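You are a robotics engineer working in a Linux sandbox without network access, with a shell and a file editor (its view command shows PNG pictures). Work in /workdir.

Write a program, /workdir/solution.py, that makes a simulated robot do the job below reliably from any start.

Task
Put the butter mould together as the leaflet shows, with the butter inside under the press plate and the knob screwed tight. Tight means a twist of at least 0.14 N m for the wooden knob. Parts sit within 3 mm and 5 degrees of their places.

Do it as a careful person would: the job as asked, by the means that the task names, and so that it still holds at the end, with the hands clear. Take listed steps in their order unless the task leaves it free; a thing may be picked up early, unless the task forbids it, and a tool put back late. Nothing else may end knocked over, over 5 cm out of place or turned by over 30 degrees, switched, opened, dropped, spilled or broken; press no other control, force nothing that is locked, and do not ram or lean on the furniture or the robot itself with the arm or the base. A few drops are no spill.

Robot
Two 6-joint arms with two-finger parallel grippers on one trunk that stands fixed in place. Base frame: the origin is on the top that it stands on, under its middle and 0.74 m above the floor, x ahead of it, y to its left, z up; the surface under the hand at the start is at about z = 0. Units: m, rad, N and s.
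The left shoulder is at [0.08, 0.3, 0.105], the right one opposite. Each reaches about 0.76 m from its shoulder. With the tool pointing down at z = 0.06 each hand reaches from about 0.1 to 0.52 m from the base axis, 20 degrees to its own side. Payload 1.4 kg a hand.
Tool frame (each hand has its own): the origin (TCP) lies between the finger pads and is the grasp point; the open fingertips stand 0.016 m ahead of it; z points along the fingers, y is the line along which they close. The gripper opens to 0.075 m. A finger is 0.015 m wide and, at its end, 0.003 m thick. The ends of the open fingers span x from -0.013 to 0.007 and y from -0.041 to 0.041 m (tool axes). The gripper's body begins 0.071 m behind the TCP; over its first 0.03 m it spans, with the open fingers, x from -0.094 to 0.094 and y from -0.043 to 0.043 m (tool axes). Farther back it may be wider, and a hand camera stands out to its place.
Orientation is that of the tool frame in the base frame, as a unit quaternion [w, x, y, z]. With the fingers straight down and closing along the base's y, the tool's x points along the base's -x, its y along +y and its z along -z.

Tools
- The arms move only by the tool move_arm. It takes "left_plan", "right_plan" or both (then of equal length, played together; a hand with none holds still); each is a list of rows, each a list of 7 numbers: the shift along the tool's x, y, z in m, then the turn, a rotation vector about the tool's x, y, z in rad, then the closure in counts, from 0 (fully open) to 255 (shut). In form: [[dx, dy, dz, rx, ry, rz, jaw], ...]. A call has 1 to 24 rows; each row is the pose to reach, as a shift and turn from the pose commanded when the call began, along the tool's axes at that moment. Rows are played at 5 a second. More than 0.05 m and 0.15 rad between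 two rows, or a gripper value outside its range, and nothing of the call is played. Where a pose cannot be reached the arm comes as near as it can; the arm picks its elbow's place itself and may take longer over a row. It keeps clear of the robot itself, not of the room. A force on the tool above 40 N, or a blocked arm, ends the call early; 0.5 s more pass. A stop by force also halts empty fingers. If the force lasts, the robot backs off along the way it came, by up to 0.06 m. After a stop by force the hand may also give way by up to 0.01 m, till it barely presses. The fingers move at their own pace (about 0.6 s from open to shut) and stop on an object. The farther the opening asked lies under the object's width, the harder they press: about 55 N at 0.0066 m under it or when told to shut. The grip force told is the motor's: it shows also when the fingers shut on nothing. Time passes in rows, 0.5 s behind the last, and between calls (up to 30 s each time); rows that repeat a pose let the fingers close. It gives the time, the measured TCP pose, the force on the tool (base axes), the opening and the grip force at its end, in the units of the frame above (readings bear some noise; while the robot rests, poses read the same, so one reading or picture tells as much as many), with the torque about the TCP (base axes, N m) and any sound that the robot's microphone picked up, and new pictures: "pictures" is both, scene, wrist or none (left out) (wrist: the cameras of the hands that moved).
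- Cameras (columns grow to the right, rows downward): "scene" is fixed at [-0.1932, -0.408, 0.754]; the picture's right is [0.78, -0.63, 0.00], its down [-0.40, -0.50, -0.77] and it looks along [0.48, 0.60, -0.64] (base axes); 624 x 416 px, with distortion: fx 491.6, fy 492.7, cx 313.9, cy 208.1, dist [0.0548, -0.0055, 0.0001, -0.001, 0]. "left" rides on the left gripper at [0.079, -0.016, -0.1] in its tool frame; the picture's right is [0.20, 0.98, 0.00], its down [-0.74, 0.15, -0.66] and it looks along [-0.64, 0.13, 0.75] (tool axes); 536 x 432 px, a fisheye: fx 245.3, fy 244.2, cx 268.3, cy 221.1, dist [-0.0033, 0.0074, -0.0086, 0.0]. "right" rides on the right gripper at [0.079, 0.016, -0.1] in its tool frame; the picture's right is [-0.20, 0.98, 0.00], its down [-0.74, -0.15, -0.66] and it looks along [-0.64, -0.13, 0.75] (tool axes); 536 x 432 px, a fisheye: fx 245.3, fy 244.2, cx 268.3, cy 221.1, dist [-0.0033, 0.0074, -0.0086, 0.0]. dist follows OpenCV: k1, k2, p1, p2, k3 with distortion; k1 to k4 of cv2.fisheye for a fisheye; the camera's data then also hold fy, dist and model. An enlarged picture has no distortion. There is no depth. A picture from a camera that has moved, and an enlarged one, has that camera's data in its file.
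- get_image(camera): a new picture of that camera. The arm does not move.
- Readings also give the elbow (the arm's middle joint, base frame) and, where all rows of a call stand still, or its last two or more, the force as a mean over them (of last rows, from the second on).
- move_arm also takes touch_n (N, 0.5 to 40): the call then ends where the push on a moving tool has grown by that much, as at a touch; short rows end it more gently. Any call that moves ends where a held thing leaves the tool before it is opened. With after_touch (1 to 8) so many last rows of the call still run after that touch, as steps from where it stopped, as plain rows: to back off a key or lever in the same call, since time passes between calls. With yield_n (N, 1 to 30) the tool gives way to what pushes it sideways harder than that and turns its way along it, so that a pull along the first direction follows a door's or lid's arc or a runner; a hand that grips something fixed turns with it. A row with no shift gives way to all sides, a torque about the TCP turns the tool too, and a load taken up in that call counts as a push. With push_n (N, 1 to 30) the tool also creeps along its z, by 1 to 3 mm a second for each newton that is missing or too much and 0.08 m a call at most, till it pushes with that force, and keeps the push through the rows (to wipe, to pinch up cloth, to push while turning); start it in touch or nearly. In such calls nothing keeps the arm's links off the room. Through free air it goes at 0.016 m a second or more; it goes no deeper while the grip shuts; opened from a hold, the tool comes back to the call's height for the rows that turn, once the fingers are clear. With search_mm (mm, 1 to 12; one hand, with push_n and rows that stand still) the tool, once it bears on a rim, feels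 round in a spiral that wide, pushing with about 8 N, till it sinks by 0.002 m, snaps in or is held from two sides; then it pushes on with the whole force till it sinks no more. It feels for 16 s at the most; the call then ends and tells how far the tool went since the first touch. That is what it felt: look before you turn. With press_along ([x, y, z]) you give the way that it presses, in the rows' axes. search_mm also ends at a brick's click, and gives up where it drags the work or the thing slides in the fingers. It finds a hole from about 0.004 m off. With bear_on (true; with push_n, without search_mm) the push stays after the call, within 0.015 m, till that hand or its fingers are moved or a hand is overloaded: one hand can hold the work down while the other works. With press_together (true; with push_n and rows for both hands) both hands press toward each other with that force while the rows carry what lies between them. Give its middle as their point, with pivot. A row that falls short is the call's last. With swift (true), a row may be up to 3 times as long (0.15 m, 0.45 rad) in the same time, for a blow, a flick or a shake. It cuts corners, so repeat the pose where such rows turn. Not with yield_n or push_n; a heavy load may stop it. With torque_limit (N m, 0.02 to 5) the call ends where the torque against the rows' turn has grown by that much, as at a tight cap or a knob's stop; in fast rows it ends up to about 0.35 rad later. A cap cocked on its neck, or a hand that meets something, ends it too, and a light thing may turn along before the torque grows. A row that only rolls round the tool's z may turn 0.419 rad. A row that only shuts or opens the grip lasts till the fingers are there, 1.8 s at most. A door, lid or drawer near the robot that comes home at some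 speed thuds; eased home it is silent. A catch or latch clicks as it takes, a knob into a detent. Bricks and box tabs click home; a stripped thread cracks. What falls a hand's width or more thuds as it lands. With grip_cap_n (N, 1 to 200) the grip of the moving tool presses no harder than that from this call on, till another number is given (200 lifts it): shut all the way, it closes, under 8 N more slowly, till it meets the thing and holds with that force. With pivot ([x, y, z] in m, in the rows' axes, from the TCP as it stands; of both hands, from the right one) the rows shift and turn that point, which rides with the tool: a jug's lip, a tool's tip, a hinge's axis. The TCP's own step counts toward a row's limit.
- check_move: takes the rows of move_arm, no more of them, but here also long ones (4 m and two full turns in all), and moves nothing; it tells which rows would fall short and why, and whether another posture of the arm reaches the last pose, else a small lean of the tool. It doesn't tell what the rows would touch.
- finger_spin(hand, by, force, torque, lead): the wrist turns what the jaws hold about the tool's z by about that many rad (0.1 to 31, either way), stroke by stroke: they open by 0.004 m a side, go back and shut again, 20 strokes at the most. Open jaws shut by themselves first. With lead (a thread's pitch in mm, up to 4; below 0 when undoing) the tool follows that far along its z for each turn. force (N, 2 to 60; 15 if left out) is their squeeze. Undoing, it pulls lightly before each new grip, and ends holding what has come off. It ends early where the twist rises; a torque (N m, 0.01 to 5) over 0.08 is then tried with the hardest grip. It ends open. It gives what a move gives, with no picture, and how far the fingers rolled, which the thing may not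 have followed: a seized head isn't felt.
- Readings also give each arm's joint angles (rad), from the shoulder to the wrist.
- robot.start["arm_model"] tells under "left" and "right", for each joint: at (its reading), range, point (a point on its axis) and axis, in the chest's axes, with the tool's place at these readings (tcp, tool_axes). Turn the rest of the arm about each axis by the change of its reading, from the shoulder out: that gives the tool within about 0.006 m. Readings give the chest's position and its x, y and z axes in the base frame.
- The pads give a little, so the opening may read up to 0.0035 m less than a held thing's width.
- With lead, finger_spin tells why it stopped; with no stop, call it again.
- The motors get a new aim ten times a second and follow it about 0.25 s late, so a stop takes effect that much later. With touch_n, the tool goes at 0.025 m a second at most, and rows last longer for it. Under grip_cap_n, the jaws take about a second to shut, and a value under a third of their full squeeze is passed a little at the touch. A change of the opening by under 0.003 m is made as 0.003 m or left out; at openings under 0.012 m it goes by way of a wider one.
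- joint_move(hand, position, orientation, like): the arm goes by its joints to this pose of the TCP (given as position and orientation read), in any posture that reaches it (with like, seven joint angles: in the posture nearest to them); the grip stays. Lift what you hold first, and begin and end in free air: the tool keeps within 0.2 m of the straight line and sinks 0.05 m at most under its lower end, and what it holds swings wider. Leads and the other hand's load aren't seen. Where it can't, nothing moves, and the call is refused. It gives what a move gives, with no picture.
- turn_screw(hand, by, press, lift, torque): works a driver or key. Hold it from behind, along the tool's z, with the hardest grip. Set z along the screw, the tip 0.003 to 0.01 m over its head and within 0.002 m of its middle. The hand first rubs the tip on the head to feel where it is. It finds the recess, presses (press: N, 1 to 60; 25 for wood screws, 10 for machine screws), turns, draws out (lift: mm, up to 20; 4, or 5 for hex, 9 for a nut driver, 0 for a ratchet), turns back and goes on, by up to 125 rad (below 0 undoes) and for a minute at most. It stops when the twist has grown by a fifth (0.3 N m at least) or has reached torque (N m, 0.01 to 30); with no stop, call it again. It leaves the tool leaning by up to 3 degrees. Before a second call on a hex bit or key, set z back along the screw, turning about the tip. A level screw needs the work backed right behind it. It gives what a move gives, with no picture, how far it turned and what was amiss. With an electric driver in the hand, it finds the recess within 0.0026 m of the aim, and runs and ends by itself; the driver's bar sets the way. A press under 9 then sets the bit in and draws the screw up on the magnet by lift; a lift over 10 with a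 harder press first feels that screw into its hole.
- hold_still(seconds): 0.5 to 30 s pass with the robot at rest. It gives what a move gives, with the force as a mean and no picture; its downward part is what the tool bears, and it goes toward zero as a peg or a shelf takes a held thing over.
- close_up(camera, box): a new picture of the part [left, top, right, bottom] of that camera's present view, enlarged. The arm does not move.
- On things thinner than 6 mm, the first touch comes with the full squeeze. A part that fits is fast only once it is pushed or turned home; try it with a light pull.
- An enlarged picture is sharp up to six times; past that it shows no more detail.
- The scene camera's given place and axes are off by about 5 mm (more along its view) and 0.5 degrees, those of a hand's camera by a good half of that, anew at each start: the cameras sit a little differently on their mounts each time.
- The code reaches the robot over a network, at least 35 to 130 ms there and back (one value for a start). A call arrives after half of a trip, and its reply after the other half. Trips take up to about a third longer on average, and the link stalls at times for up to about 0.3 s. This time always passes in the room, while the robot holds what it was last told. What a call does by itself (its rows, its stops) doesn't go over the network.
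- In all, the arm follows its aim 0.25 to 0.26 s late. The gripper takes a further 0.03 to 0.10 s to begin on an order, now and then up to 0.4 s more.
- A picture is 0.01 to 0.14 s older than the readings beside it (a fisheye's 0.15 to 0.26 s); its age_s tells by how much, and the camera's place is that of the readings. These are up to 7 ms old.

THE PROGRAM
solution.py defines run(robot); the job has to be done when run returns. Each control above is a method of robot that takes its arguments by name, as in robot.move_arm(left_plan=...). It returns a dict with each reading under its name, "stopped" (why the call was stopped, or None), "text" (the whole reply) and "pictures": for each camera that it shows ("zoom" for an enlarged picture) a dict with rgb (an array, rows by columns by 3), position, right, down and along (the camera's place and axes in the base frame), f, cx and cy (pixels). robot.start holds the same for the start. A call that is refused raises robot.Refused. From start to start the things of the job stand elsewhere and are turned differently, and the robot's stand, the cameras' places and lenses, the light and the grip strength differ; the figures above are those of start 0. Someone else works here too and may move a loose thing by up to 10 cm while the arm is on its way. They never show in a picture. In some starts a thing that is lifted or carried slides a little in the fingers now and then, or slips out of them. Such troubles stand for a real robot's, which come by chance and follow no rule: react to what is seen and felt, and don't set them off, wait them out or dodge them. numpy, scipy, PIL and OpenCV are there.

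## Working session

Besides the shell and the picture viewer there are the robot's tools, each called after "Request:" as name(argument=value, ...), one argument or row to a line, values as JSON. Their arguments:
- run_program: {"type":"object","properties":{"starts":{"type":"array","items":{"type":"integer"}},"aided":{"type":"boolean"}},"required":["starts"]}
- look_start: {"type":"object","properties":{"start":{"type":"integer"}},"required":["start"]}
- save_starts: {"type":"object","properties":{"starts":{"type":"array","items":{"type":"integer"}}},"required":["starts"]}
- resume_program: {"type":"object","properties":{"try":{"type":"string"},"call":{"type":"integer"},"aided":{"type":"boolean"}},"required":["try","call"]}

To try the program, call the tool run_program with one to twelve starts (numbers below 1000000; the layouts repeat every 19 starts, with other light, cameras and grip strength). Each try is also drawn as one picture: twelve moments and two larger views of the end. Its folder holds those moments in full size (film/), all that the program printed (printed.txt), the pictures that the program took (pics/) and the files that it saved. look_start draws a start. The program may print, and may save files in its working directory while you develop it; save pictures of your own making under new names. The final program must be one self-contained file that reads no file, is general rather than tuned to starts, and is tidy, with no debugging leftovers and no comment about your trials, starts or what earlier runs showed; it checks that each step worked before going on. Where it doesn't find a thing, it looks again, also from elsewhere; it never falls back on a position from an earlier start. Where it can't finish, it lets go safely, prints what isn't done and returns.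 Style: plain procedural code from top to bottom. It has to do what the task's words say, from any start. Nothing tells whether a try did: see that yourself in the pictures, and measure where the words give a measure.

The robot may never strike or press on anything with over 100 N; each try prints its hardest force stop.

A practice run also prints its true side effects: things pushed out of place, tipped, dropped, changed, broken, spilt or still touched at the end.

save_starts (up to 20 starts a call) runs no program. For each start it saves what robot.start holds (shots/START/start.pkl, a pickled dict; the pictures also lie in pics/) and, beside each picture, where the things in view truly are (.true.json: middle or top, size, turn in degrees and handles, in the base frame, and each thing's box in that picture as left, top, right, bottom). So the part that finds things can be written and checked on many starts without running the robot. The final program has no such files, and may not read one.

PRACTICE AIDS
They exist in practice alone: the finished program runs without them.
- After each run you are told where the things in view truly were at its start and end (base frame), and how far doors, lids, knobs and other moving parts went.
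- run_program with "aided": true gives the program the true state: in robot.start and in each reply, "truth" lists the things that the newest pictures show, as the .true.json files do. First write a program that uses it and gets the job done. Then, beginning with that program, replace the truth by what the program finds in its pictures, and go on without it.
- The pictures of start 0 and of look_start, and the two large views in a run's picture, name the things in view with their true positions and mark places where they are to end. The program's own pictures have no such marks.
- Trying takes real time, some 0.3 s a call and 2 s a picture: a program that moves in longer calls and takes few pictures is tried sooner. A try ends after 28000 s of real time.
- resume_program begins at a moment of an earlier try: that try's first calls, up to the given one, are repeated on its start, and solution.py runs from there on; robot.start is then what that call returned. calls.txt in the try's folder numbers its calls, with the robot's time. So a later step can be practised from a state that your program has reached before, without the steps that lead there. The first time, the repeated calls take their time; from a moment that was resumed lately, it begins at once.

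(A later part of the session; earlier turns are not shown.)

```bash
cd /workdir && cat src/c_arm.py src/d_plan.py src/e_move.py
```

```text
# ---------------------------------------------------------------- arms
# An arm's joints truly stand at their readings plus fixed offsets, the whole arm is shifted,
# and its camera sits a little off its given mount.  Hand poses are true poses, not readings.

JOINTS = [0, 1, 3, 4, 5, 6]
AXES = (2, 1, 1, 1, 0, 2)
SQUARE = np.array([0, 0, 1, 1, 1, 0]) * np.pi / 2
DOWN = turn(1, np.pi)
OPEN = 0.075


def read_pose(reply, hand):
    w, x, y, z = reply[hand + '_orientation']
    return pose(Rotation.from_quat([x, y, z, w]).as_matrix(), reply[hand + '_position'])


def make_arm(start, hand):
    """An arm's geometry at the joint angles SQUARE, where the tool points down, and its state."""
    model = start['arm_model'][hand]
    axes, points, at, limits = (np.array(model[key])[JOINTS] for key in ('axis', 'point', 'at', 'range'))
    points += start['chest position']
    T = np.eye(4)
    for k in range(6):
        swing = about(points[k], from_step(np.r_[0, 0, 0, unit(axes[k]) * (SQUARE[k] - at[k])]))
        axes[k], points[k] = T[:3, :3] @ axes[k], moved(T, points[k])
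        T = T @ swing
    points[:, 1] = points[0, 1]
    points[4:] = points[5, 0], points[0, 1], points[4, 2]
    tool = read_pose(start, hand)
    given_mount = inv(tool) @ camera_pose(start['pictures'][hand])
    return SimpleNamespace(hand=hand, side=np.sign(points[0, 1]), points=points, limits=limits, tool=T @ tool,
                           signs=np.sign(axes[range(6), AXES]), given_mount=given_mount, mount=given_mount,
                           offsets=np.zeros(6), shift=np.zeros(3), joints=at, width=start[hand + '_width'],
                           opening=OPEN, holds=None, grip=None)


def forward(arm, joints):
    """Tool pose(s) at joint angles."""
    T = np.eye(4)
    for k in range(6):
        T = T @ about(arm.points[k], turn(AXES[k], arm.signs[k] * (joints[..., k] - SQUARE[k])))
    return T @ arm.tool


def backward(arm, T):
    """Joint angles for tool pose(s), elbow up; NaN where out of reach."""
    M = T @ inv(arm.tool)
    wrist = M[..., :3, :3] @ arm.points[5] + M[..., :3, 3] - arm.points[0]
    swing = np.arctan2(wrist[..., 1], wrist[..., 0])
    R = turn(2, -swing) @ M
    pitch = np.arctan2(R[..., 0, 2], R[..., 2, 2])
    tip, roll = np.arcsin(-np.clip(R[..., 1, 2], -1, 1)), np.arctan2(R[..., 1, 0], R[..., 1, 1])
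    foot, upper, fore, link = np.diff(arm.points[:5, 2] + 1j * arm.points[:5, 0])
    span = wrist[..., 2] + 1j * np.hypot(wrist[..., 0], wrist[..., 1]) - foot - link * np.exp(1j * pitch)
    cosine = (abs(span) ** 2 - abs(upper) ** 2 - abs(fore) ** 2) / (2 * abs(upper * fore))
    elbow = np.arccos(np.where(abs(cosine) < 1, cosine, np.nan)) - np.angle(fore / upper)
    shoulder = np.angle(span * np.conj(upper + fore * np.exp(1j * elbow)))
    return np.stack([swing, shoulder, elbow, pitch - shoulder - elbow, tip, roll], -1) * arm.signs + SQUARE


def hand_at(arm, joints):
    """True hand pose(s) at joint readings."""
    return shift(*arm.shift) @ forward(arm, joints + arm.offsets)


def joints_at(arm, T):
    """Joint readings at true hand pose(s)."""
    return backward(arm, shift(*-arm.shift) @ T) - arm.offsets


def hand_pose(arm):
    return hand_at(arm, arm.joints)


def slack(arm, T):
    """How far (rad) the joints stay from their limits, and the elbow from straight, at hand pose(s)."""
    joints = joints_at(arm, T)
    room = np.minimum(joints - arm.limits[:, 0], arm.limits[:, 1] - joints).min(-1)
    return np.nan_to_num(np.minimum(room, joints[..., 2] - 0.55), nan=-1.0)


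# ---------------------------------------------------------------- planning

CARRY = 0.105  # hand and load travel this high, over everything on the table
TIP = 0.016

# Where the parts belong, in the base's frame and in the leaflet's order.
PLACES = {
    'side': [flat(0, -0.035, 0.012, 0), flat(0, 0.035, 0.012, np.pi)],
    'end': [flat(x, 0, 0.022, np.pi / 2) for x in (-0.066, 0.066)],
    'clamp': [flat(x, 0, 0.051, np.pi / 2) for x in (-0.0854, 0.0854)],
    'butter': [shift(z=0.022)],
    'plate': [shift(z=0.072)],
    'knob': [shift(z=0.09)],
}

# The width between the fingers, how deep they reach below the part's top, and its top.
GRIPS = {
    'side': (0.014, 0.028, 0.070),
    'end': (0.012, 0.025, 0.060),
    'clamp': (0.014, 0.011, 0.040),
    'butter': (0.050, 0.012, 0.050),
    'plate': (0.054, 0.012, 0.018),
    'knob': (0.032, 0.024, 0.038),
}

# A tight part goes in tilted, with the lower edge that the camera sees first.  It feels for
# the gap with a small sway, slides up to the gap's end and is then laid level.  Each line:
# the rows to get there, that edge's offset along the part and its height over its place (mm),
# the tilt (degrees) and the sway (mm).
ENTRIES = {
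    'side': ((0, -3, 15, 4, 0), (12, -3, 3, 4, 2.5), (4, 3, 3, 4, 1), (8, 2, 0, 0, 1), (4, 0, -4, 0, 1)),
    'end': ((0, -2, 65, 7, 0), (12, -2, 55, 7, 2.5), (4, 2.5, 55, 7, 1), (6, 2, 51, 0, 1), (12, 0, 6, 0, 0),
            (4, 0, -4, 0, 0)),
    'clamp': ((0, 2, 36, 4, 0), (4, 2, 26, 4, 0), (3, -2.5, 26, 4, 0), (4, -1.5, 22, 0, 0), (4, 0, 9, 0, 0),
              (12, 0, -3, 0, 2.5)),
    'butter': ((0, 0, 68, 0, 0), (6, 0, 52, 0, 1), (8, 0, 24, 0, 0)),
    'plate': ((0, -2, 15, 4, 0), (9, -2, 5, 4, 2), (3, 2.5, 5, 4, 0), (6, 1.5, 4, 0, 1), (3, 0, 2, 0, 0)),
    'knob': ((0, 0, 19, 0, 0), (12, 0, 4, 0, 2)),
}
LEGS = joined_boxes([(-45, 45, -45, 45, 0, 150)], 'black')


def skin(pieces, spacing):
    """Points all over the surfaces of some convex pieces."""
    shares = np.array([(a, b, 24 - a - b) for a in range(25) for b in range(25 - a)]) / 24
    points = np.vstack([(shares @ piece[ConvexHull(piece).simplices]).reshape(-1, 3) for piece in pieces])
    return np.vstack([points[np.unique((points / spacing).round(), axis=0, return_index=True)[1]], *pieces])


FINGER = skin(hand_shape(0)['pieces'][:1], 0.008)
PALM = skin([hand_shape(0)['pieces'][2], box_corners((-80, -8, -36, 36, -230, -100)),
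             box_corners((-10, 96, -30, 30, -140, -100))], 0.016)


def hand_points(opening):
    finger = FINGER + (0, opening / 2, 0)
    return np.vstack([finger, finger * (1, -1, 1), PALM])


def load_points(part, grip):
    return moved(grip, part.shape['point'][::6])


def obstacles(world, *but):
    """Shapes and poses of what stands on the table, the robot's own feet included."""
    return standing(world, *but) + [(LEGS, shift(x, y)) for x, y in [(0, 0), *(arm.points[0, :2] for arm in world.arms)]]


def clearance(poses, points, things):
    """The least gap that points riding at these poses leave to the things and the table."""
    points = moved(poses, points).reshape(-1, 3)
    gap = points[:, 2].min() + 0.002
    for shape, T in things:
        corners = moved(T, shape['corners'])
        near = points[((points > corners.min(0) - 0.03) & (points < corners.max(0) + 0.03)).all(1)]
        if len(near):
            gap = min(gap, gap_to(shape, moved(inv(T), near)).min())
    return min(gap, 0.03)


def column(T, rise):
    """Poses on the way straight up from T."""
    return flat(0, 0, np.linspace(0, rise, 4), 0) @ T


def overhead(arm, T, points):
    """A pose above T with all the points at carrying height; the tool leans outward where it must."""
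    out = T[:3, 3] - arm.points[0]
    heading = turn(2, np.arctan2(out[1], out[0]))
    lean, back = (a.ravel() for a in np.meshgrid(np.arange(-0.6, 0.8, 0.04), np.arange(0, 0.16, 0.01)))
    poses = about(T[:3, 3], heading @ turn(1, -lean) @ heading.T) @ T
    poses[:, :3, 3] += (max(0, 0.2 - np.hypot(*out[:2])) - back)[:, None] * heading[:3, 0]
    poses[:, 2, 3] += np.maximum(0, CARRY - (poses[:, 2, :3] @ points.T + poses[:, 2, 3:]).min(1))
    room = slack(arm, poses)
    return poses[np.argmin(abs(lean) + 6 * back + 100 * np.maximum(0, 0.04 - room))]


def between(arm, A, B, step):
    """Poses after A up to B, with the joints turning evenly by at most step."""
    a, b = joints_at(arm, A), joints_at(arm, B)
    count = int(np.abs(b - a).max() / step) + 1
    return hand_at(arm, np.linspace(a, b, count + 1)[1:])


def route(arm, A, B, points):
    """Poses from A to B by way of the carrying height."""
    first, last = overhead(arm, A, points), overhead(arm, B, points)
    stops = [A, first, *(overhead(arm, T, points) for T in between(arm, first, last, 0.5)[:-1]), last, B]
    return np.vstack([between(arm, a, b, 0.07) for a, b in zip(stops, stops[1:])])


def grasps(part):
    """The ways to hold a part, as hand poses in its frame, with the width between the fingers."""
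    width, depth, top = GRIPS[part.kind]
    spins = np.arange(0, 2 * np.pi, np.pi / 8 if part.kind == 'knob' else np.pi)
    pitches = np.arange(-0.7, 0.71, 0.1)
    tips = flat(0, 0, top - depth + 0.007 * abs(np.sin(pitches)), 0) @ turn(1, pitches)
    poses = turn(2, spins)[:, None] @ tips @ DOWN @ shift(z=-TIP)
    return poses.reshape(-1, 4, 4), np.full(len(spins) * len(pitches), width)


def entry(part, grasp):
    """The part's poses, row by row, on its way into its place (which is the origin)."""
    keys = np.array(ENTRIES[part.kind], float)
    rows = np.arange(keys[:, 0].sum() + 1)
    along, height, tilt = (np.interp(rows, np.cumsum(keys[:, 0]), values) for values in keys.T[1:4])
    sway = np.repeat(keys[:, 4], np.maximum(keys[:, 0], 1).astype(int)) * np.sin(rows * np.pi / 3)
    near = np.sign(grasp[0, 0] + 1e-9)
    edge = near * part.shape['corners'][:, 0].max()
    return flat(edge + near * along * MM, sway * MM, height * MM, 0) @ turn(1, near * tilt * DEG) @ shift(-edge)


def wide(width):
    """The opening with which the fingers go down round a part."""
    return min(OPEN, width + 0.02)


def hover(part):
    """How far the hand has to rise for its fingers to be well clear of a part."""
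    return GRIPS[part.kind][1] + 0.012 + 0.014 * (part.kind == 'plate')


def effort(world, *poses):
    """How awkward it is for each arm to pass through these hand poses; infinite where it can't."""
    room = np.array([np.min([slack(arm, T) for T in poses], 0) for arm in world.arms])
    lean = np.arccos(np.clip(-poses[0][..., 2, 2], -1, 1))
    return np.where((room > 0.03) & (lean < 1), lean + 0.03 / np.maximum(room, 0.03), np.inf)


def free_spots(world, part):
    """Upright poses for a part on the bare table, and how cramped each one is."""
    hull = ConvexHull(world.extent).equations
    x, y, yaw = RANDOM.uniform((0.14, -0.45, 0), (0.5, 0.55, 2 * np.pi), (4000, 3)).T
    spots = flat(x, y, 0, yaw)[(np.c_[x, y] @ hull[:, :2].T + hull[:, 2]).max(1) < 0]
    taken = np.ones((400, 800), np.uint8)
    for shape, T in obstacles(world, part):
        cv2.fillConvexPoly(taken, cv2.convexHull((moved(T, shape['corners'])[:, 1::-1] * 500 + (400, 0)).astype(np.int32)), 0)
    gaps = cv2.distanceTransform(taken, cv2.DIST_L2, 3) / 500
    cells = (moved(spots, part.shape['point'][::8])[..., :2] * 500 + (0, 400)).astype(int)
    gap = gaps[cells[..., 0], cells[..., 1]].min(1)
    return spots[gap > 0.015], 0.02 / gap[gap > 0.015]


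def plan_move(world, part, places):
    """The best arm and grasp to bring a part to one of its places, or else to a spot from where that can be done."""
    poses, widths = grasps(part)
    rise = shift(z=hover(part))
    to_pick = effort(world, part.pose @ poses, rise @ part.pose @ poses)[..., None]
    goals = world.mould.pose @ np.array(places)
    first, last = np.array([entry(part, grasp)[[0, -1]] @ grasp for grasp in poses]).swapaxes(0, 1)[:, :, None]
    to_place = 2 * effort(world, goals @ last, shift(z=0.005) @ goals @ first, rise @ goals @ last)
    if part.kind == 'knob':
        to_place[:, poses[:, 2, 2] > -0.999] = np.inf
    costs = to_pick + to_place
    things = obstacles(world, part)
    for relay in (False, True):
        if relay:
            goals, cramped = free_spots(world, part)
            last = poses[:, None]
            to_spot = effort(world, goals @ last, rise @ goals @ last)
            costs = to_pick + to_spot + (to_spot + to_place.min(2, keepdims=True)).min((0, 1)) + cramped
        while np.isfinite(costs).any():
            a, g, k = np.unravel_index(costs.argmin(), costs.shape)
            opening = wide(widths[g]) if relay else widths[g] + 0.004
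            if clearance(column(part.pose @ poses[g], 0.03), hand_points(wide(widths[g])), things) < 0.003:
                costs[:, g] = np.inf
            elif clearance(column(shift(z=0.004) @ goals[k] @ last[g, 0], 0.03), hand_points(opening), things) < 0:
                costs[:, g, k] = np.inf
            else:
                return SimpleNamespace(arm=world.arms[a], grasp=poses[g], width=widths[g],
                                       spot=goals[k] if relay else None, place=None if relay else places[k])
    raise Trouble(f'neither hand can bring the {part.kind} to its place')


# ---------------------------------------------------------------- moving and looking

def note(world, reply):
    """Takes over the readings of a reply."""
    for arm in world.arms:
        arm.joints = backward(arm, read_pose(reply, arm.hand))
        arm.width = reply[arm.hand + '_width']
    return reply


def call(world, arm, steps, **options):
    """One move_arm call with these steps from the pose last commanded, at the arm's opening."""
    jaw = round(255 * (1 - arm.opening / OPEN))
    rows = [[*map(float, step), jaw] for step in steps]
    return note(world, world.robot.move_arm(**{arm.hand + '_plan': rows}, **options))


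def follow(world, arm, poses, stride=0.035, **options):
    """Moves the hand to a pose, or along a dense path, by at most stride a row."""
    aims = forward(arm, joints_at(arm, np.reshape(poses, (-1, 4, 4))))
    if np.isnan(aims).any():
        raise Trouble('the way is out of reach')
    origin = forward(arm, arm.joints)
    while len(aims):
        steps = np.array([to_step(T) for T in inv(origin) @ aims])
        rows, done = [np.zeros(6)], 0
        while done < len(aims) and len(rows) < 21:
            ahead = steps[done:] - rows[-1]
            sizes = np.maximum(np.linalg.norm(ahead[:, :3], axis=1) / stride, np.linalg.norm(ahead[:, 3:], axis=1) / 0.14)
            within = np.argmax(np.r_[sizes, 2] > 1)
            rows.append(steps[done + within - 1] if within else rows[-1] + ahead[0] / np.ceil(sizes[0]))
            done += within
        aims, origin = aims[done:], origin @ from_step(rows[-1])
        reply = call(world, arm, rows[1:] + rows[-1:] * (not len(aims)), **options)
        if reply['stopped']:
            raise Trouble('the move was stopped: ' + reply['stopped'])
    return reply


def feel(world, arm, poses, **options):
    """Plays hand poses as rows, in touch with the work; gives the last reply."""
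    aims = forward(arm, joints_at(arm, poses))
    if np.isnan(aims).any():
        raise Trouble('the way is out of reach')
    origin = forward(arm, arm.joints)
    for chunk in np.array_split(aims, len(aims) // 24 + 1):
        reply = call(world, arm, [to_step(T) for T in inv(origin) @ chunk], **options)
        origin = chunk[-1]
        if reply['stopped']:
            break
    return reply


def set_fingers(world, arm, opening, **options):
    arm.opening = opening
    return call(world, arm, np.zeros((2, 6)), **options)


def carried_points(arm):
    points = hand_points(max(arm.width, arm.opening))
    return np.vstack([points, load_points(arm.holds, arm.grip)]) if arm.holds else points


def travel(world, arm, T):
    """Brings the hand to a pose by way of the carrying height."""
    follow(world, arm, route(arm, hand_pose(arm), T, carried_points(arm)))


def station(arm, bearing, radius, height, roll=0.0, lean=0.0):
    """A hand pose round the arm's foot; a positive bearing is toward the arm's own side."""
    return (flat(*arm.points[0, :2], 0, arm.side * bearing) @ shift(radius, 0, height)
            @ turn(1, -lean) @ turn(2, arm.side * roll) @ DOWN)


def look(world, arm):
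    """A view from the hand's camera."""
    picture = world.robot.get_image(camera=arm.hand)['pictures'][arm.hand]
    arm.joints = backward(arm, camera_pose(picture) @ inv(arm.given_mount))
    view = {'pictures': [picture], 'arm': arm, 'joints': arm.joints, 'hand': hand_shape(arm.width)}
    return posed(view)


def posed(view):
    """Sets a view's camera and hand where the arm's present calibration puts them."""
    arm = view['arm']
    hand = hand_at(arm, view['joints'])
    view.update(camera=hand @ arm.mount, screens=[(view['hand'], hand)])
    return view


def enlarge(world, view, points, least=90):
    """Adds to the view an enlarged picture of what lies round some points."""
    whole = view['pictures'][0]
    pixels = project(whole, moved(inv(view['camera']), np.reshape(points, (-1, 3))))
    pixels = pixels[in_picture(whole, pixels)]
    if len(pixels):
        middle = (pixels.min(0) + pixels.max(0)) / 2
        half = max(least, np.ptp(pixels, axis=0).max() + 12) / 2
        corner = np.clip(middle - half, 0, np.array(whole['rgb'].shape[1::-1]) - 2 * half)
        box = [int(v) for v in (*corner, *(corner + 2 * half))]
        view['pictures'].append(world.robot.close_up(camera=view['arm'].hand, box=box)['pictures']['zoom'])


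# Where each hand stands for the first look round: bearing, radius, height, roll and lean.
SURVEY = ((0.1, 0.38, 0.16, 0.0, 0.2), (0.3, 0.35, 0.155, 1.2, 0.08), (0.8, 0.38, 0.165, 0.0, 0.2),
          (0.9, 0.21, 0.15, 0.0, 0.0), (0.0, 0.2, 0.15, 0.0, 0.0), (-0.9, 0.22, 0.15, 0.0, 0.0),
          (-0.75, 0.34, 0.15, 0.9, 0.05), (-0.1, 0.35, 0.15, -1.4, 0.06))
REST = (0.9, 0.2, 0.155)


def rest(world, arm):
    """Takes an arm out of the way."""
    T = station(arm, *REST)
    if np.linalg.norm((hand_pose(arm) - T)[:3, 3]) > 0.03:
        travel(world, arm, T)
```

```bash
cd /workdir && cat src/f_survey.py src/g_task.py src/z_debug.py dev/x_trials.py
```

```text
# ---------------------------------------------------------------- the first look round

AREA = (0.07, 0.66, -0.62, 0.72)
HOME = (0.0, 0.34, 0.11)
ERROR_SPREAD = np.r_[np.array([0.8, 0.5, 0.5, 3, 2.5, 2.5]) * DEG, [3 * MM] * 6, [0.35 * DEG] * 3]


def spread(mm, degrees):
    return np.r_[np.broadcast_to(mm, 3) * MM, np.broadcast_to(degrees, 3) * DEG]


def make_thing(kind, T=None, on=None):
    """A thing on the table; rest is the pose in which it lies, but for its place and turn."""
    return SimpleNamespace(kind=kind, shape=SHAPES[kind], pose=T, on=on,
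                           rest=shift(z=0.01 if on else 0.004 * (kind == 'butter')))


def relocate(world, thing, T):
    """Gives a thing a new pose; what stands on it goes along."""
    for other in world.things:
        if other.on is thing:
            relocate(world, other, T @ inv(thing.pose) @ other.pose)
    thing.pose = T


def period_of(kind):
    return 0.01 if kind == 'knob' else np.pi


def finger_tips(width):
    return np.array([(0.0059, side * (width / 2 + 0.0015), 0.0144) for side in (-1, 1)])


def find_finger_tips(arm, views):
    """Pixels of the open fingers' tips, dark against the brightest that the views show behind them."""
    bright = np.max([view['pictures'][0]['rgb'].max(2) for view in views], 0).astype(np.float32)
    tips = []
    for u, v in project(views[0]['pictures'][0], moved(inv(arm.mount), finger_tips(OPEN))).round().astype(int):
        patch = cv2.resize(bright[v - 22:v + 26, u - 24:u + 24], None, fx=4, fy=4, interpolation=cv2.INTER_CUBIC)
        dark = patch < (np.percentile(patch, 3) + np.median(patch[:100])) / 2
        labels = cv2.connectedComponents(dark.astype(np.uint8))[1]
        rows, columns = np.nonzero(labels == np.bincount(labels[-1][labels[-1] > 0], minlength=2).argmax())
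        tips.append((np.array([columns[rows < rows.min() + 8].mean(), rows.min()]) + 0.5) / 4 + (u - 24.5, v - 22.5))
    return np.array(tips)


def sighting(view, thing, found):
    """What a fit tells of the camera's pose against a thing, and how much that weighs."""
    seen = inv(view['camera']) @ found['pose']
    R, lever = seen[:3, :3].T, inv(seen)[:3, 3]
    carry = np.block([[R, np.cross(lever, R.T).T], [np.zeros((3, 3)), R]])
    doubt = 4 * inv(found['information'] + np.diag(spread(100, 100) ** -2)) + carry * spread(0.5, 0.15) ** 2 @ carry.T
    return SimpleNamespace(arm=view['arm'], joints=view['joints'], thing=thing, back=inv(seen),
                           weight=inv(np.linalg.cholesky(doubt)))


def adjust(arm, errors):
    """Gives an arm its errors: joint offsets, the hand's shift at the home pose, the camera's step off its mount."""
    home = backward(arm, station(arm, *HOME))
    arm.offsets, arm.mount = errors[:6], arm.given_mount @ from_step(errors[9:])
    arm.shift = errors[6:9] + (forward(arm, home) - forward(arm, home + arm.offsets))[:3, 3]


def calibrate(world, views, sightings):
    """Settles the arms' errors and the sighted things' places together."""
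    things = [t for t in world.things if any(s.thing is t for s in sightings)]
    places = np.array([t.pose for t in things]).reshape(-1, 4, 4)

    def misfits(x, tolerance):
        for thing, T in zip(things, places @ flat(x[30::3], x[31::3], 0, x[32::3])):
            thing.pose = T
        parts = [x[30:] / 0.1]
        for arm, errors in zip(world.arms, x[:30].reshape(2, 15)):
            adjust(arm, errors)
            tips = project(arm.lens, moved(inv(arm.mount), finger_tips(OPEN)))
            parts += [errors / ERROR_SPREAD, np.arcsinh(2 * (tips - arm.tips)).ravel()]
            own = [s for s in sightings if s.arm is arm]
            if own:
                cameras = hand_at(arm, np.array([s.joints for s in own])) @ arm.mount
                off = [s.back for s in own] @ inv(cameras) @ [s.thing.pose for s in own]
                steps = np.c_[off[:, :3, 3], Rotation.from_matrix(off[:, :3, :3]).as_rotvec()]
                miss = np.einsum('nij,nj->ni', [s.weight for s in own], steps)
                size = (miss ** 2).sum(1, keepdims=True) / tolerance ** 2 + 1e-9
                parts.append((miss * np.sqrt(np.log1p(size) / size)).ravel())
        return np.concatenate(parts)

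    x = np.zeros(30 + 3 * len(things))
    for tolerance in (30, 10, 3):
        x = least_squares(misfits, x, args=(tolerance,), x_scale=0.01, max_nfev=15).x
    misfits(x, tolerance)
    for view in views:
        posed(view)


def standing(world, *but):
    """Shapes and poses of the things whose places are known."""
    return [(t.shape, t.pose) for t in world.things if t.pose is not None and not any(t is b for b in but)]


def first_sightings(world, views, thing):
    """Finds a thing in each view on its own, as the arms are not calibrated yet, and keeps what agrees."""
    hits = []
    for view in views:
        x, y = view['camera'][:2, 3]
        area = (AREA[0], 0.58, max(AREA[2], y - 0.36), min(AREA[3], y + 0.36))
        for score, T in find([view], thing.shape, thing.rest, area, standing(world), 1,
                             period_of(thing.kind), 0.04):
            if score > 0.3:
                found = fit(view, thing.shape, T, spread(10, 3.5))
                if found['match'] > 0.5:
                    hits.append((score * found['match'], view, found))
    if not hits:
        return []
    places = np.array([found['pose'][:2, 3] for _, _, found in hits])
    agree = np.linalg.norm(places[:, None] - places, axis=-1) < 0.05
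    scores = np.array([hit[0] for hit in hits])
    best = (agree @ scores + scores).argmax()
    yaw = yaw_of(hits[best][2]['pose'])
    thing.pose = flat(*places[agree[best]].mean(0), 0, yaw) @ thing.rest
    sightings = []
    for _, view, found in itertools.compress(hits, agree[best]):
        if np.cos(yaw_of(found['pose']) - yaw) < 0:
            found = fit(view, thing.shape, found['pose'] @ turn(2, np.pi), spread(10, 3.5), search=False)
        if found['match'] > 0.5:
            sightings.append(sighting(view, thing, found))
    return sightings


def all_sightings(world, views, thing):
    """Fits a thing, from its known place, in every view that shows it well."""
    fits = [(view, fit(view, thing.shape, thing.pose, spread(4, 1.2), standing(world, thing))) for view in views]
    return [sighting(view, thing, found) for view, found in fits if found['match'] > 0.5 and found['count'] > 25]


def survey(world):
    """Looks round with both hands, calibrates the arms and finds the things."""
    views = []
    for arm in reversed(world.arms):
        own = []
        for where in SURVEY:
            travel(world, arm, station(arm, *where))
            own.append(look(world, arm))
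        rest(world, arm)
        arm.lens, arm.table, arm.tips = own[0]['pictures'][0], table_tint(own), find_finger_tips(arm, own)
        views += own
    kinds = ['base', 'sides', 'ends', 'butter', 'knob', 'plate']
    world.things = [make_thing(kind) for kind in kinds]
    calibrate(world, views, [s for thing in world.things for s in first_sightings(world, views, thing)])
    world.things = [make_thing(kind) for kind in kinds + ['clamp', 'clamp']]
    sightings = []
    for thing in world.things:
        for score, T in find(views, thing.shape, thing.rest, AREA, standing(world), 2, period_of(thing.kind)):
            thing.pose = T
            own = all_sightings(world, views, thing) if score > 0.2 else []
            if own:
                sightings += own
                break
            thing.pose = None
    calibrate(world, views, sightings)


def unpack(world, thing):
    """Takes a full holder for the holder and its two boards; the sides' grooves are first taken to face the robot."""
    board = thing.kind[:-1]
    T = thing.pose @ turn(2, np.pi * (thing.pose[0, 1] > 0))
    thing.kind, thing.shape, thing.pose = board + ' holder', SHAPES[board + ' holder'], T
    world.things += [make_thing(board, T @ slot, thing) for slot in IN_HOLDER]


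# ---------------------------------------------------------------- keeping track of things

def levelled(thing, T):
    """The pose T set flat on what the thing rests on."""
    T = T @ inv(thing.rest)
    return flat(*T[:2, 3], 0, yaw_of(T)) @ thing.rest


def with_load(world, thing):
    """The shape of a thing together with what stands on it."""
    load = [(t.shape, inv(thing.pose) @ t.pose) for t in world.things if t.on is thing]
    return combined([(thing.shape, np.eye(4))] + load) if load else thing.shape


def spread_of(thing, level, height, tilt, yaw):
    """How far a resting thing's pose may be off (mm, degrees), along its own axes."""
    upright = abs(thing.rest[2, :3]) > 0.7
    return spread(np.where(upright, height, level), np.where(upright, yaw, tilt))


def refit(world, view, thing):
    """Checks that a thing is about where it was, and corrects its pose."""
    others = standing(world, thing, *(t for t in world.things if t.on is thing))
    found = fit(view, with_load(world, thing), levelled(thing, thing.pose), spread_of(thing, 3, 1.2, 0.4, 1.5), others)
    print('  refit', thing.kind, '%.2f' % found['match'], found['count'], mmdeg(inv(thing.pose) @ found['pose']))  #dbg
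    snap(view, [(thing.shape, found['pose'])], 'refit_' + thing.kind[:5])  #dbg
    if found['match'] > 0.35:
        relocate(world, thing, found['pose'])
    return found['match'] > 0.35


def close_view(world, arm, thing):
    view = look(world, arm)
    enlarge(world, view, moved(thing.pose, thing.shape['point']), 130)
    return view


# ---------------------------------------------------------------- picking up

def pick(world, part, places):
    """Takes and lifts a part; gives the plan that it is held for."""
    for _ in range(5):
        plan = plan_move(world, part, places)
        arm = plan.arm
        print('pick', part.kind, arm.hand, 'pitch %.1f' % np.arccos(-plan.grasp[2, 2]), 'relay' if plan.place is None else '')  #dbg
        for other in world.arms:
            if other is not arm:
                rest(world, other)
        arm.opening = wide(plan.width)
        rise = shift(z=hover(part))
        travel(world, arm, rise @ part.pose @ plan.grasp)
        view = close_view(world, arm, part)
        if part.on and not refit(world, view, part.on) or not refit(world, view, part):
            raise Trouble('lost')
        follow(world, arm, np.array([rise, np.eye(4)]) @ levelled(part, part.pose) @ plan.grasp, 0.008)
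        if not refit(world, close_view(world, arm, part), part):
            raise Trouble('lost')
        T = levelled(part, part.pose) @ plan.grasp
        if abs((inv(T) @ hand_pose(arm))[1, 3]) > 0.001:
            follow(world, arm, T)
        grip = to_step(inv(plan.grasp) @ inv(part.pose) @ hand_pose(arm)) * (1, 0, 1, 0, 1, 0)
        set_fingers(world, arm, 0, grip_cap_n=5 if part.kind == 'butter' else 200)
        print('  width', arm.width)  #dbg
        if abs(arm.width - plan.width) < 0.005:
            arm.holds, arm.grip = part, inv(plan.grasp @ from_step(grip))
            part.pose = part.on = None
            follow(world, arm, shift(z=0.02) @ hand_pose(arm), 0.005)
            return plan
        set_fingers(world, arm, wide(plan.width))
        follow(world, arm, rise @ hand_pose(arm), 0.008)
    raise Trouble(f'the {part.kind} could not be picked up')


# ---------------------------------------------------------------- putting down

def see_load(world, arm, slide=3):
    """Measures how the part sits in the hand; gives the view."""
    part = arm.holds
    view = look(world, arm)
    hand = hand_pose(arm)
    points = moved(hand @ arm.grip, part.shape['point'])
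    reach = moved(arm.grip, part.shape['point'])[:, 0]
    enlarge(world, view, points[reach > reach.max() - 0.02], 130)
    enlarge(world, view, points[reach > 0], 220)
    across = abs(arm.grip[1, :3]) > 0.7
    found = fit(view, part.shape, hand @ arm.grip, spread(np.where(across, 0.5, slide), np.where(across, slide, 0.3)), standing(world))
    print('  load %.2f' % found['match'], mmdeg(inv(arm.grip) @ inv(hand) @ found['pose']), end='')  #dbg
    arm.grip = inv(hand) @ found['pose']
    view['screens'].append((part.shape, found['pose']))
    return view


def see_work(world, arm, place):
    """Measures the held part and the mould in one view; gives the part's pose against its place."""
    mould = world.mould
    view = see_load(world, arm)
    found = fit(view, mould.shape, levelled(mould, mould.pose), spread((2.5, 2.5, 1.5), (0.5, 0.5, 1)), standing(world, mould))
    mould.pose = found['pose']
    off = inv(mould.pose @ place) @ hand_pose(arm) @ arm.grip
    print(' mould %.2f' % found['match'], 'off', mmdeg(off))  #dbg
    snap(dict(view, screens=view['screens'][:1]), [view['screens'][1], (mould.shape, mould.pose)], 'work_' + arm.holds.kind)  #dbg
    return off


def line_up(world, arm, place, way):
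    """Brings the held part to the start of its way in, by sight."""
    for _ in range(3):
        off = see_work(world, arm, place)
        corners = arm.holds.shape['corners']
        if abs(moved(off, corners) - moved(way[0], corners)).max() < 0.0025:
            return
        follow(world, arm, world.mould.pose @ place @ way[0] @ inv(arm.grip), 0.005)
    see_work(world, arm, place)


def is_home(part, off):
    """Whether a part, at this pose against its place, has gone in as far as it should while held."""
    low = max(0, ENTRIES[part.kind][-1][2] * MM)
    corners = part.shape['corners']
    return (moved(off, corners) - corners)[:, 2].max() < low + 0.0045


def let_go(world, arm, width):
    part = arm.holds
    part.pose = hand_pose(arm) @ arm.grip
    set_fingers(world, arm, min(OPEN, width + 0.007))
    arm.holds = None
    follow(world, arm, shift(z=hover(part) + 0.004) @ hand_pose(arm), 0.006)


def insert(world, plan):
    arm, place = plan.arm, plan.place
    part = arm.holds
    way = entry(part, plan.grasp)
    travel(world, arm, shift(z=0.005) @ world.mould.pose @ place @ way[0] @ inv(arm.grip))
    for trial in range(len(TRIALS.get(part.kind, [])) + 4):
        line_up(world, arm, place, way)
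        miss = TRIALS[part.kind].pop(0) if TRIALS.get(part.kind) else (0, 0, 0)
        reply = feel(world, arm, world.mould.pose @ place @ flat(miss[0] * MM, miss[1] * MM, 0, miss[2] * DEG) @ way[1:] @ inv(arm.grip))
        off = see_work(world, arm, place)
        print('TRIAL', part.kind, miss, is_home(part, off), mmdeg(off), reply[arm.hand + '_wrist_force'], reply['stopped'])  #dbg
        if is_home(part, off) and not TRIALS.get(part.kind):
            return
        up = shift(z=way[0, 2, 3] + 0.002 - off[2, 3])
        follow(world, arm, up @ hand_pose(arm), 0.005)
    raise Trouble(f'the {part.kind} does not go into its place')


def set_down(world, plan):
    arm = plan.arm
    travel(world, arm, shift(z=0.015) @ plan.spot @ inv(arm.grip))
    see_load(world, arm)
    follow(world, arm, np.array([shift(z=0.006), shift(z=-0.002)]) @ plan.spot @ inv(arm.grip), 0.002)
    part = arm.holds
    let_go(world, arm, plan.width + 0.005)
    part.rest = np.eye(4)
    part.pose = levelled(part, part.pose)


def join(world, part, place):
    """Makes a part that is in its place a piece of the mould."""
    world.things.remove(part)
    world.mould.shape = combined([(world.mould.shape, np.eye(4)), (part.shape, place)])


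def turns_of(kind, place):
    """The poses in which a part fills its place."""
    return [place @ turn(2, angle) for angle in np.arange(0, 2 * np.pi, {'side': 2, 'knob': 0.125}.get(kind, 1) * np.pi)]


def assemble(world):
    for kind, places in PLACES.items():
        places = list(places)
        while places:
            part = next(t for t in world.things if t.kind == kind)
            plan = pick(world, part, [T for place in places for T in turns_of(kind, place)])
            if plan.place is None:
                set_down(world, plan)
                continue
            if kind == 'knob':
                return plan
            insert(world, plan)
            let_go(world, plan.arm, plan.width)
            join(world, part, plan.place)
            places = [T for T in places if np.linalg.norm((T - plan.place)[:3, 3]) > 0.01]


def begin(robot):
    world = SimpleNamespace(robot=robot, arms=[make_arm(robot.start, hand) for hand in HANDS], things=[])
    survey(world)
    world.mould = world.things[0]
    world.extent = [t.pose[:2, 3] for t in world.things] + [arm.points[0, :2] for arm in world.arms]
    for thing in list(world.things):
        if thing.kind in ('sides', 'ends'):
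            unpack(world, thing)
        if thing.kind == 'butter':
            world.things.append(make_thing('dish', shift(z=-0.004) @ thing.pose))
    return world


def overlay(view, items, k=0, scale=1.0):
    pic=view['pictures'][k];im=cv2.resize(pic['rgb'],None,fx=scale,fy=scale,interpolation=cv2.INTER_CUBIC)
    for n,(shape,T) in enumerate(items):
        eye=moved(inv(T),view['camera'][:3,3])-shape['point'];f1=(eye*shape['face1']).sum(1)>0;f2=(eye*shape['face2']).sum(1)>0
        ok=np.where(shape['smooth'],f1!=f2,f1|f2);ok[1::2]&=shape['smooth'][1::2]
        X=moved(T,shape['point']+1e-4*(shape['face1']+shape['face2']))[ok];X=X[unhidden(view,X,items)]
        X=moved(inv(view['camera']),X);X=X[X[:,2]>.01]
        for u,v in (project(pic,X)+.5)*scale-.5:
            if abs(u)<5000 and abs(v)<5000: cv2.circle(im,(int(u*16),int(v*16)),9,[(0,255,0),(0,255,255),(255,0,255)][n%3],-1,cv2.LINE_AA,4)
    return im


np.set_printoptions(suppress=True,linewidth=200,precision=1)
SHOT=[0]
def snap(view,items,name):
    SHOT[0]+=1
    ims=[cv2.copyMakeBorder(overlay(view,items,k),0,536-p['rgb'].shape[0],0,0,0) for k,p in enumerate(view['pictures'])]
    cv2.imwrite('v%03d_%s.jpg'%(SHOT[0],name),np.hstack(ims)[...,::-1],[1,92])
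def mmdeg(T): return to_step(T)/spread(1,1)
TRIALS={'side':[(0,0,0),(1.5,1.2,0),(-1.5,-1.2,0),(0,0,.6),(1,-1,-.6),(0,0,0)],'end':[(0,0,0),(1.2,1.2,0),(-1.2,-1.2,0),(0,0,1.5),(0,0,0)],'clamp':[(0,0,0),(1.5,1.2,0),(-1.5,-1.2,0),(0,0,0)],'plate':[(1.5,1.5,0),(-1.5,-1.5,0),(0,0,0)]}
def run(robot):
    import pickle,sys,io
    out=sys.stdout;sys.stdout=open('full.txt','w')
    try:
        world=begin(robot)
        plan=assemble(world)
        world.robot=None
        for a in world.arms: a.lens=None
        pickle.dump((world,plan),open('state.pkl','wb'))
    finally:
        sys.stdout.close();sys.stdout=out
```

```bash
cd /workdir && cat runs/012_start2/full.txt | cut -c1-220; ls runs/012_start2 | head -100; cat runs/012_start2/printed.txt | tail -20
```

```text
pick side left pitch 0.0 
  refit side holder 0.60 459 [-0.6 -0.6 -0.1  0.3  0.1 -0.3]
  refit side 0.62 252 [-0.  -0.3 -0.2 -0.2  0.2 -0.1]
  refit side 0.56 299 [ 0.1 -0.5 -0.3  0.2  0.1  0. ]
  width 0.0133
  load 0.58 [ 0.6 -0.4 -1.1  0.5 -0.4  0. ] mould 0.75 off [-0.1  0.5 24.7 -0.5  3.2  0. ]
  load 0.52 [ 0.1 -0.2 -0.8  0.1 -0.1  0.1] mould 0.75 off [-1.5  0.5 22.   0.   3.7 -0. ]
  load 0.44 [-0.3 -0.   0.4  0.   0.2  0. ] mould 0.73 off [-0.9 -0.7  4.5 -0.   1.5  0. ]
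TRIAL side (0, 0, 0) False [-0.9 -0.7  4.5 -0.   1.5  0. ] [-2.0, 0.8, 2.3] None
  load 0.51 [ 0.3  0.  -0.2 -0.1 -0.2 -0.1] mould 0.72 off [-5.  -0.8 16.1  0.1  1.3  0. ]
  load 0.51 [-0.  -0.1 -0.2 -0.  -0.   0. ] mould 0.75 off [-0.6 -2.  20.9 -0.2  2.8  0. ]
  load 0.51 [-0.   0.   0.2 -0.  -0.  -0. ] mould 0.74 off [-1.8 -0.8 22.2  0.3  3.8  0. ]
  load 0.53 [ 1.7 -0.5 -0.2 -0.5 -1.6 -0. ] mould 0.76 off [ 1.7  1.9  7.4 -0.4 -0.   0.1]
TRIAL side (1.5, 1.2, 0) False [ 1.7  1.9  7.4 -0.4 -0.   0.1] [1.7, -0.8, 5.2] None
  load 0.56 [-0.   0.1  0.7  0.1 -0.  -0. ] mould 0.76 off [-1.4  2.5 15.4 -0.2  0.1  0. ]
  load 0.57 [ 0.2  0.1 -0.3  0.  -0.2 -0.1] mould 0.75 off [ 0.6 -0.8 19.2 -0.3  2.3 -0.2]
  load 0.58 [-0.  0.  0.  0.  0.  0.] mould 0.76 off [-2.1 -0.6 22.  -0.2  3.9 -0.2]
  load 0.42 [ 0.4 -0.1  0.8 -0.  -0.3  0.2] mould 0.76 off [ 0.4 -0.7  4.3 -0.   0.7  0.1]
TRIAL side (-1.5, -1.2, 0) False [ 0.4 -0.7  4.3 -0.   0.7  0.1] [-3.7, 0.4, 2.1] None
  load 0.49 [-0.5 -0.1 -0.7 -0.1  0.4 -0.2] mould 0.69 off [-2.9 -0.7 15.9 -0.1  1.3  0.2]
  load 0.51 [ 0.  -0.  -0.1 -0.  -0.  -0. ] mould 0.74 off [-3.2 -2.4 21.7 -0.   3.1  0.3]
  load 0.51 [ 0.  -0.1  0.1 -0.1 -0.   0. ] mould 0.76 off [-2.2  0.1 21.9  0.   3.7 -0.1]
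  load 0.50 [ 1.2 -0.1 -0.1  0.  -1.3  0. ] mould 0.77 off [ 2.1  1.5  7.4  0.4 -0.1  0.6]
TRIAL side (0, 0, 0.6) False [ 2.1  1.5  7.4  0.4 -0.1  0.6] [0.8, -0.6, 4.0] None
  load 0.54 [ 0.5  0.3  1.1  0.1 -0.4  0. ] mould 0.76 off [-1.1  2.7 15.7  0.6 -0.2  0.6]
  load 0.49 [-0.7  0.1  0.  -0.   0.5 -0.2] mould 0.76 off [-0.6 -2.5 19.9 -0.   2.9  0.1]
  load 0.55 [ 0.4 -0.  -0.7 -0.  -0.2 -0.1] mould 0.76 off [-1.8 -0.1 21.1 -0.4  3.6 -0.1]
  load 0.47 [ 0.4  0.4  5.3 -0.2 -0.3  0.1] mould 0.72 off [ 1.3  0.1  5.7 -0.4  0.7 -0.2]
TRIAL side (1, -1, -0.6) False [ 1.3  0.1  5.7 -0.4  0.7 -0.2] [-1.0, -0.1, -1.3] None
  load 0.52 [-0.7 -0.2 -4.5  0.2  0.5 -0.1] mould 0.75 off [-1.  -0.2 13.4 -0.3  1.1 -0.6]
  load 0.51 [ 0.3 -0.2 -0.6  0.  -0.2  0.1] mould 0.76 off [-2.1 -1.1 23.6 -0.   3.2 -0.2]
  load 0.52 [-0.   0.   0.2 -0.   0.  -0. ] mould 0.76 off [-2.2 -1.2 21.6  0.1  3.8  0.3]
  load 0.53 [ 0.1 -0.4 -0.4 -0.2 -0.   0.1] mould 0.76 off [-0.  -0.6  0.3 -0.7  1.2 -0. ]
TRIAL side (0, 0, 0) True [-0.  -0.6  0.3 -0.7  1.2 -0. ] [0.1, -0.3, 0.1] None
pick side left pitch 0.0 
  refit side holder 0.68 583 [ 1.5  1.1 -0.5 -0.  -0.6  0.3]
  refit side 0.62 263 [ 0.3 -0.  -0.2 -0.  -0.3 -0.1]
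  refit side 0.58 248 [ 0.1 -0.7  0.2 -0.1  0.2  0. ]
  width 0.0133
  load 0.59 [-0.7  0.6 -4.8 -0.  -1.1 -0.1] mould 0.69 off [ 1.8  1.3 22.3  0.3 -4.6 -0.1]
  load 0.57 [-0.  -0.2 -0.7 -0.2 -0.2 -0. ] mould 0.72 off [ 0.3 -0.7 -0.7 -0.3 -1.  -0.3]
TRIAL side (0, 0, 0) True [ 0.3 -0.7 -0.7 -0.3 -1.  -0.3] [0.5, 0.1, 1.6] None
pick end left pitch 0.1 
  refit end holder 0.60 454 [-0.8 -0.8  0.6 -0.1  0.2  0.2]
  refit end 0.46 190 [-1.3 -0.2 -1.2  0.   0.3 -0.1]
  refit end 0.42 195 [-0.4  0.7  0.2  0.1 -0.1 -0.1]
  width 0.0111
  load 0.68 [-0.5 -0.7 -7.7  0.2  1.7  0. ] mould 0.67 off [ 0.2  1.5 67.3  0.5  7.7  0.6]
  load 0.73 [-0.3 -0.2 -1.2  0.1 -0.2  0.1] mould 0.66 off [-4.6  1.1 67.3  0.1  7.4 -0.5]
  load 0.74 [ 0. -0. -0. -0. -0.  0.] mould 0.67 off [-4.3  0.1 69.1 -0.1  7.2 -0.4]
  load 0.72 [-0.1 -0.  -0.2  0.  -0.  -0. ] mould 0.65 off [-2.2 -1.5 68.9 -0.3  7.  -0.1]
  load 0.73 [-0.2  0.1  1.5 -0.1  1.   0.1] mould 0.42 off [ 0.7 -0.6  8.6 -0.1  1.7  0.7]
TRIAL end (0, 0, 0) False [ 0.7 -0.6  8.6 -0.1  1.7  0.7] [0.2, -0.4, 6.8] None
  load 0.67 [-0.7 -0.1 -0.3 -0.   0.4 -0.1] mould 0.42 off [-0.7 -1.7 59.9  0.4  1.4  0.6]
  load 0.68 [ 1.1 -0.1 -0.7 -0.  -1.3  0.1] mould 0.40 off [ 0.3  0.6 69.  -0.5  5.4 -0. ]
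  load 0.76 [ 0.2  0.   0.6 -0.   0.1  0. ] mould 0.61 off [-0.6  0.5 -0.5 -0.2  0.4 -0.4]
TRIAL end (1.2, 1.2, 0) True [-0.6  0.5 -0.5 -0.2  0.4 -0.4] [-0.4, 0.6, 0.8] None
  load 0.69 [-0.2 -0.1 -0.5 -0.1 -0.2 -0.1] mould 0.68 off [-1.6  1.8 66.8  0.1  0.7 -0.3]
  load 0.73 [-0.1 -0.  -0.1 -0.   0.1  0. ] mould 0.69 off [-0.8  0.3 70.3 -0.1  5.9  0.1]
  load 0.70 [-0.3 -0.   0.2  0.   0.3  0.1] mould 0.67 off [-1.7  0.  -1.3  0.4  1.   0.2]
TRIAL end (-1.2, -1.2, 0) True [-1.7  0.  -1.3  0.4  1.   0.2] [0.2, 1.1, 1.8] None
  load 0.70 [ 0.4  0.1 -0.1 -0.1 -0.4 -0.1] mould 0.69 off [-4.4 -1.2 67.3 -0.1  1.1  0.1]
  load 0.69 [ 0.2  0.   0.7 -0.2  0.2 -0.1] mould 0.70 off [ 0.2  1.2 70.1  0.2  6.1 -0.2]
  load 0.67 [-0.7 -0.   0.3  0.1  0.8 -0.1] mould 0.65 off [-1.8  0.2 -0.3  0.2  1.4  1.4]
TRIAL end (0, 0, 1.5) True [-1.8  0.2 -0.3  0.2  1.4  1.4] [-0.7, 0.4, 1.7] None
  load 0.68 [ 0.4 -0.1 -1.3  0.1 -0.9  0.1] mould 0.67 off [-4.3 -1.7 64.3  0.2  0.9  1.4]
  load 0.72 [ 0.1  0.1  0.2  0.  -0.1  0.1] mould 0.68 off [ 0.1  0.4 71.7  0.2  5.6 -0.1]
  load 0.72 [-0.1 -0.  -0.3  0.  -0.   0. ] mould 0.69 off [-1.3  1.  68.5 -0.2  6.9  0. ]
  load 0.73 [-0.3  0.   1.1 -0.   0.6 -0. ] mould 0.69 off [-2.2 -0.  -0.5  0.2  1.5  0.3]
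TRIAL end (0, 0, 0) True [-2.2 -0.  -0.5  0.2  1.5  0.3] [-0.1, -1.6, 3.4] None
pick end left pitch 0.1 
  refit end holder 0.60 506 [ 0.  -0.2 -0.  -0.1  0.   0.2]
  refit end 0.47 188 [-1.6 -0.1 -1.4  0.1  0.7 -0.2]
  refit end 0.43 194 [-0.3  0.6  0.3 -0.  -0.3 -0.1]
  width 0.0111
  load 0.71 [ 0.3 -0.8 -0.6  0.6 -0.5  0.1] mould 0.70 off [ 2.2 -0.8 72.   1.6  6.7  0.9]
  load 0.72 [-0.  -0.1 -0.1 -0.  -0.  -0. ] mould 0.68 off [-3.3  0.7 68.8  0.2  6.9 -0.4]
  load 0.67 [-0.2  0.2  1.7 -0.1  1.  -0.1] mould 0.68 off [-2.2 -1.5 11.5 -1.3  1.7  0.1]
TRIAL end (0, 0, 0) False [-2.2 -1.5 11.5 -1.3  1.7  0.1] [1.6, -1.7, 5.0] None
  load 0.66 [ 0.2 -0.1 -0.4 -0.  -0.3 -0.1] mould 0.69 off [-4.1 -1.9 58.5 -0.8  1.4 -0.2]
  load 0.68 [-0.  -0.2 -1.5  0.1 -0.7  0.2] mould 0.72 off [-2.6  0.2 63.7  0.5  5.4 -0.2]
  load 0.72 [ 0.1  0.   0.4 -0.1  0.   0. ] mould 0.70 off [-1.1 -0.4 70.7 -0.   7.1  0.2]
  load 0.23 [ 1.5  0.1  4.3  0.  -0.3 -0.1] mould 0.44 off [-8.7 -2.9 28.3 -3.3  2.  -0.2]
TRIAL end (0, 0, 0) False [-8.7 -2.9 28.3 -3.3  2.  -0.2] [-4.0, -2.0, 10.3] None
  load 0.23 [ 0.3 -0.2  2.4  0.   0.   0.2] mould 0.48 off [-3.4 -1.5 47.2 -0.4  1.   0.4]
  load 0.21 [ 1.9  0.3  1.5  0.  -1.9  0.1] mould 0.53 off [ 2.9 -0.9 67.3  0.3  4.1  0. ]
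  load 0.23 [ 4.1  0.4  4.1 -0.   1.  -0. ] mould 0.49 off [ 3.1  0.9 75.4  0.   7.8 -0.4]
  load 0.24 [ 2.9  0.6  4.3 -0.2 -1.8 -0.2] mould 0.49 off [ 4.8  1.6 74.6 -0.4  5.8  0.3]
  load 0.28 [-0.5 -0.2 -0.9 -0.2 -0.3  0.2] mould 0.41 off [-5.2 -1.2 30.5 -2.8  0.4 -0. ]
TRIAL end (0, 0, 0) False [-5.2 -1.2 30.5 -2.8  0.4 -0. ] [-0.8, 2.3, 15.4] None
  load 0.27 [ 2.   0.   0.4 -0.1  0.2  0.3] mould 0.37 off [-2.9 -0.9 37.3 -0.7  1.   0.2]
  load 0.30 [ 4.8  0.2  3.1  0.  -3.9  0.2] mould 0.66 off [ 3.2 -1.6 65.5  0.7  1.2  0.5]
  load 0.25 [ 1.4  0.   1.9 -0.2 -1.9  0.1] mould 0.67 off [ 0.2  1.5 73.  -0.2  5.2 -0.1]
  load 0.24 [ 6.8  0.4  2.3 -0.3  0.3 -0. ] mould 0.68 off [ 5.8 -0.5 71.9 -0.5  7.2  0. ]
  load 0.28 [-1.6 -0.2  0.  -0.1 -3.6 -0.1] mould 0.40 off [ 5.5 -0.1 33.8 -2.7 -3.1  1.1]
TRIAL end (0, 0, 0) False [ 5.5 -0.1 33.8 -2.7 -3.1  1.1] [-0.4, 4.4, 15.0] None
calls.txt
film
film.png
full.txt
pics
printed.txt
solution.py
v001_refit_side .jpg
v002_refit_side.jpg
v003_refit_side.jpg
v004_work_side.jpg
v005_work_side.jpg
v006_work_side.jpg
v007_work_side.jpg
v008_work_side.jpg
v009_work_side.jpg
v010_work_side.jpg
v011_work_side.jpg
v012_work_side.jpg
v013_work_side.jpg
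v014_work_side.jpg
v015_work_side.jpg
v016_work_side.jpg
v017_work_side.jpg
v018_work_side.jpg
v019_work_side.jpg
v020_work_side.jpg
v021_work_side.jpg
v022_work_side.jpg
v023_work_side.jpg
v024_work_side.jpg
v025_work_side.jpg
v026_work_side.jpg
v027_refit_side .jpg
v028_refit_side.jpg
v029_refit_side.jpg
v030_work_side.jpg
v031_work_side.jpg
v032_refit_end h.jpg
v033_refit_end.jpg
v034_refit_end.jpg
v035_work_end.jpg
v036_work_end.jpg
v037_work_end.jpg
v038_work_end.jpg
v039_work_end.jpg
v040_work_end.jpg
v041_work_end.jpg
v042_work_end.jpg
v043_work_end.jpg
v044_work_end.jpg
v045_work_end.jpg
v046_work_end.jpg
v047_work_end.jpg
v048_work_end.jpg
v049_work_end.jpg
v050_work_end.jpg
v051_work_end.jpg
v052_work_end.jpg
v053_refit_end h.jpg
v054_refit_end.jpg
v055_refit_end.jpg
v056_work_end.jpg
v057_work_end.jpg
v058_work_end.jpg
v059_work_end.jpg
v060_work_end.jpg
v061_work_end.jpg
v062_work_end.jpg
v063_work_end.jpg
v064_work_end.jpg
v065_work_end.jpg
v066_work_end.jpg
v067_work_end.jpg
v068_work_end.jpg
v069_work_end.jpg
v070_work_end.jpg
v071_work_end.jpg
v072_work_end.jpg
Traceback (most recent call last):
  File "solution.py", line 1322, in run
    plan=assemble(world)
  File "solution.py", line 1276, in assemble
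    insert(world, plan)
    ~~~~~~^^^^^^^^^^^^^
  File "solution.py", line 1240, in insert
    raise Trouble(f'the {part.kind} does not go into its place')
<run_path>.Trouble: the end does not go into its place
```

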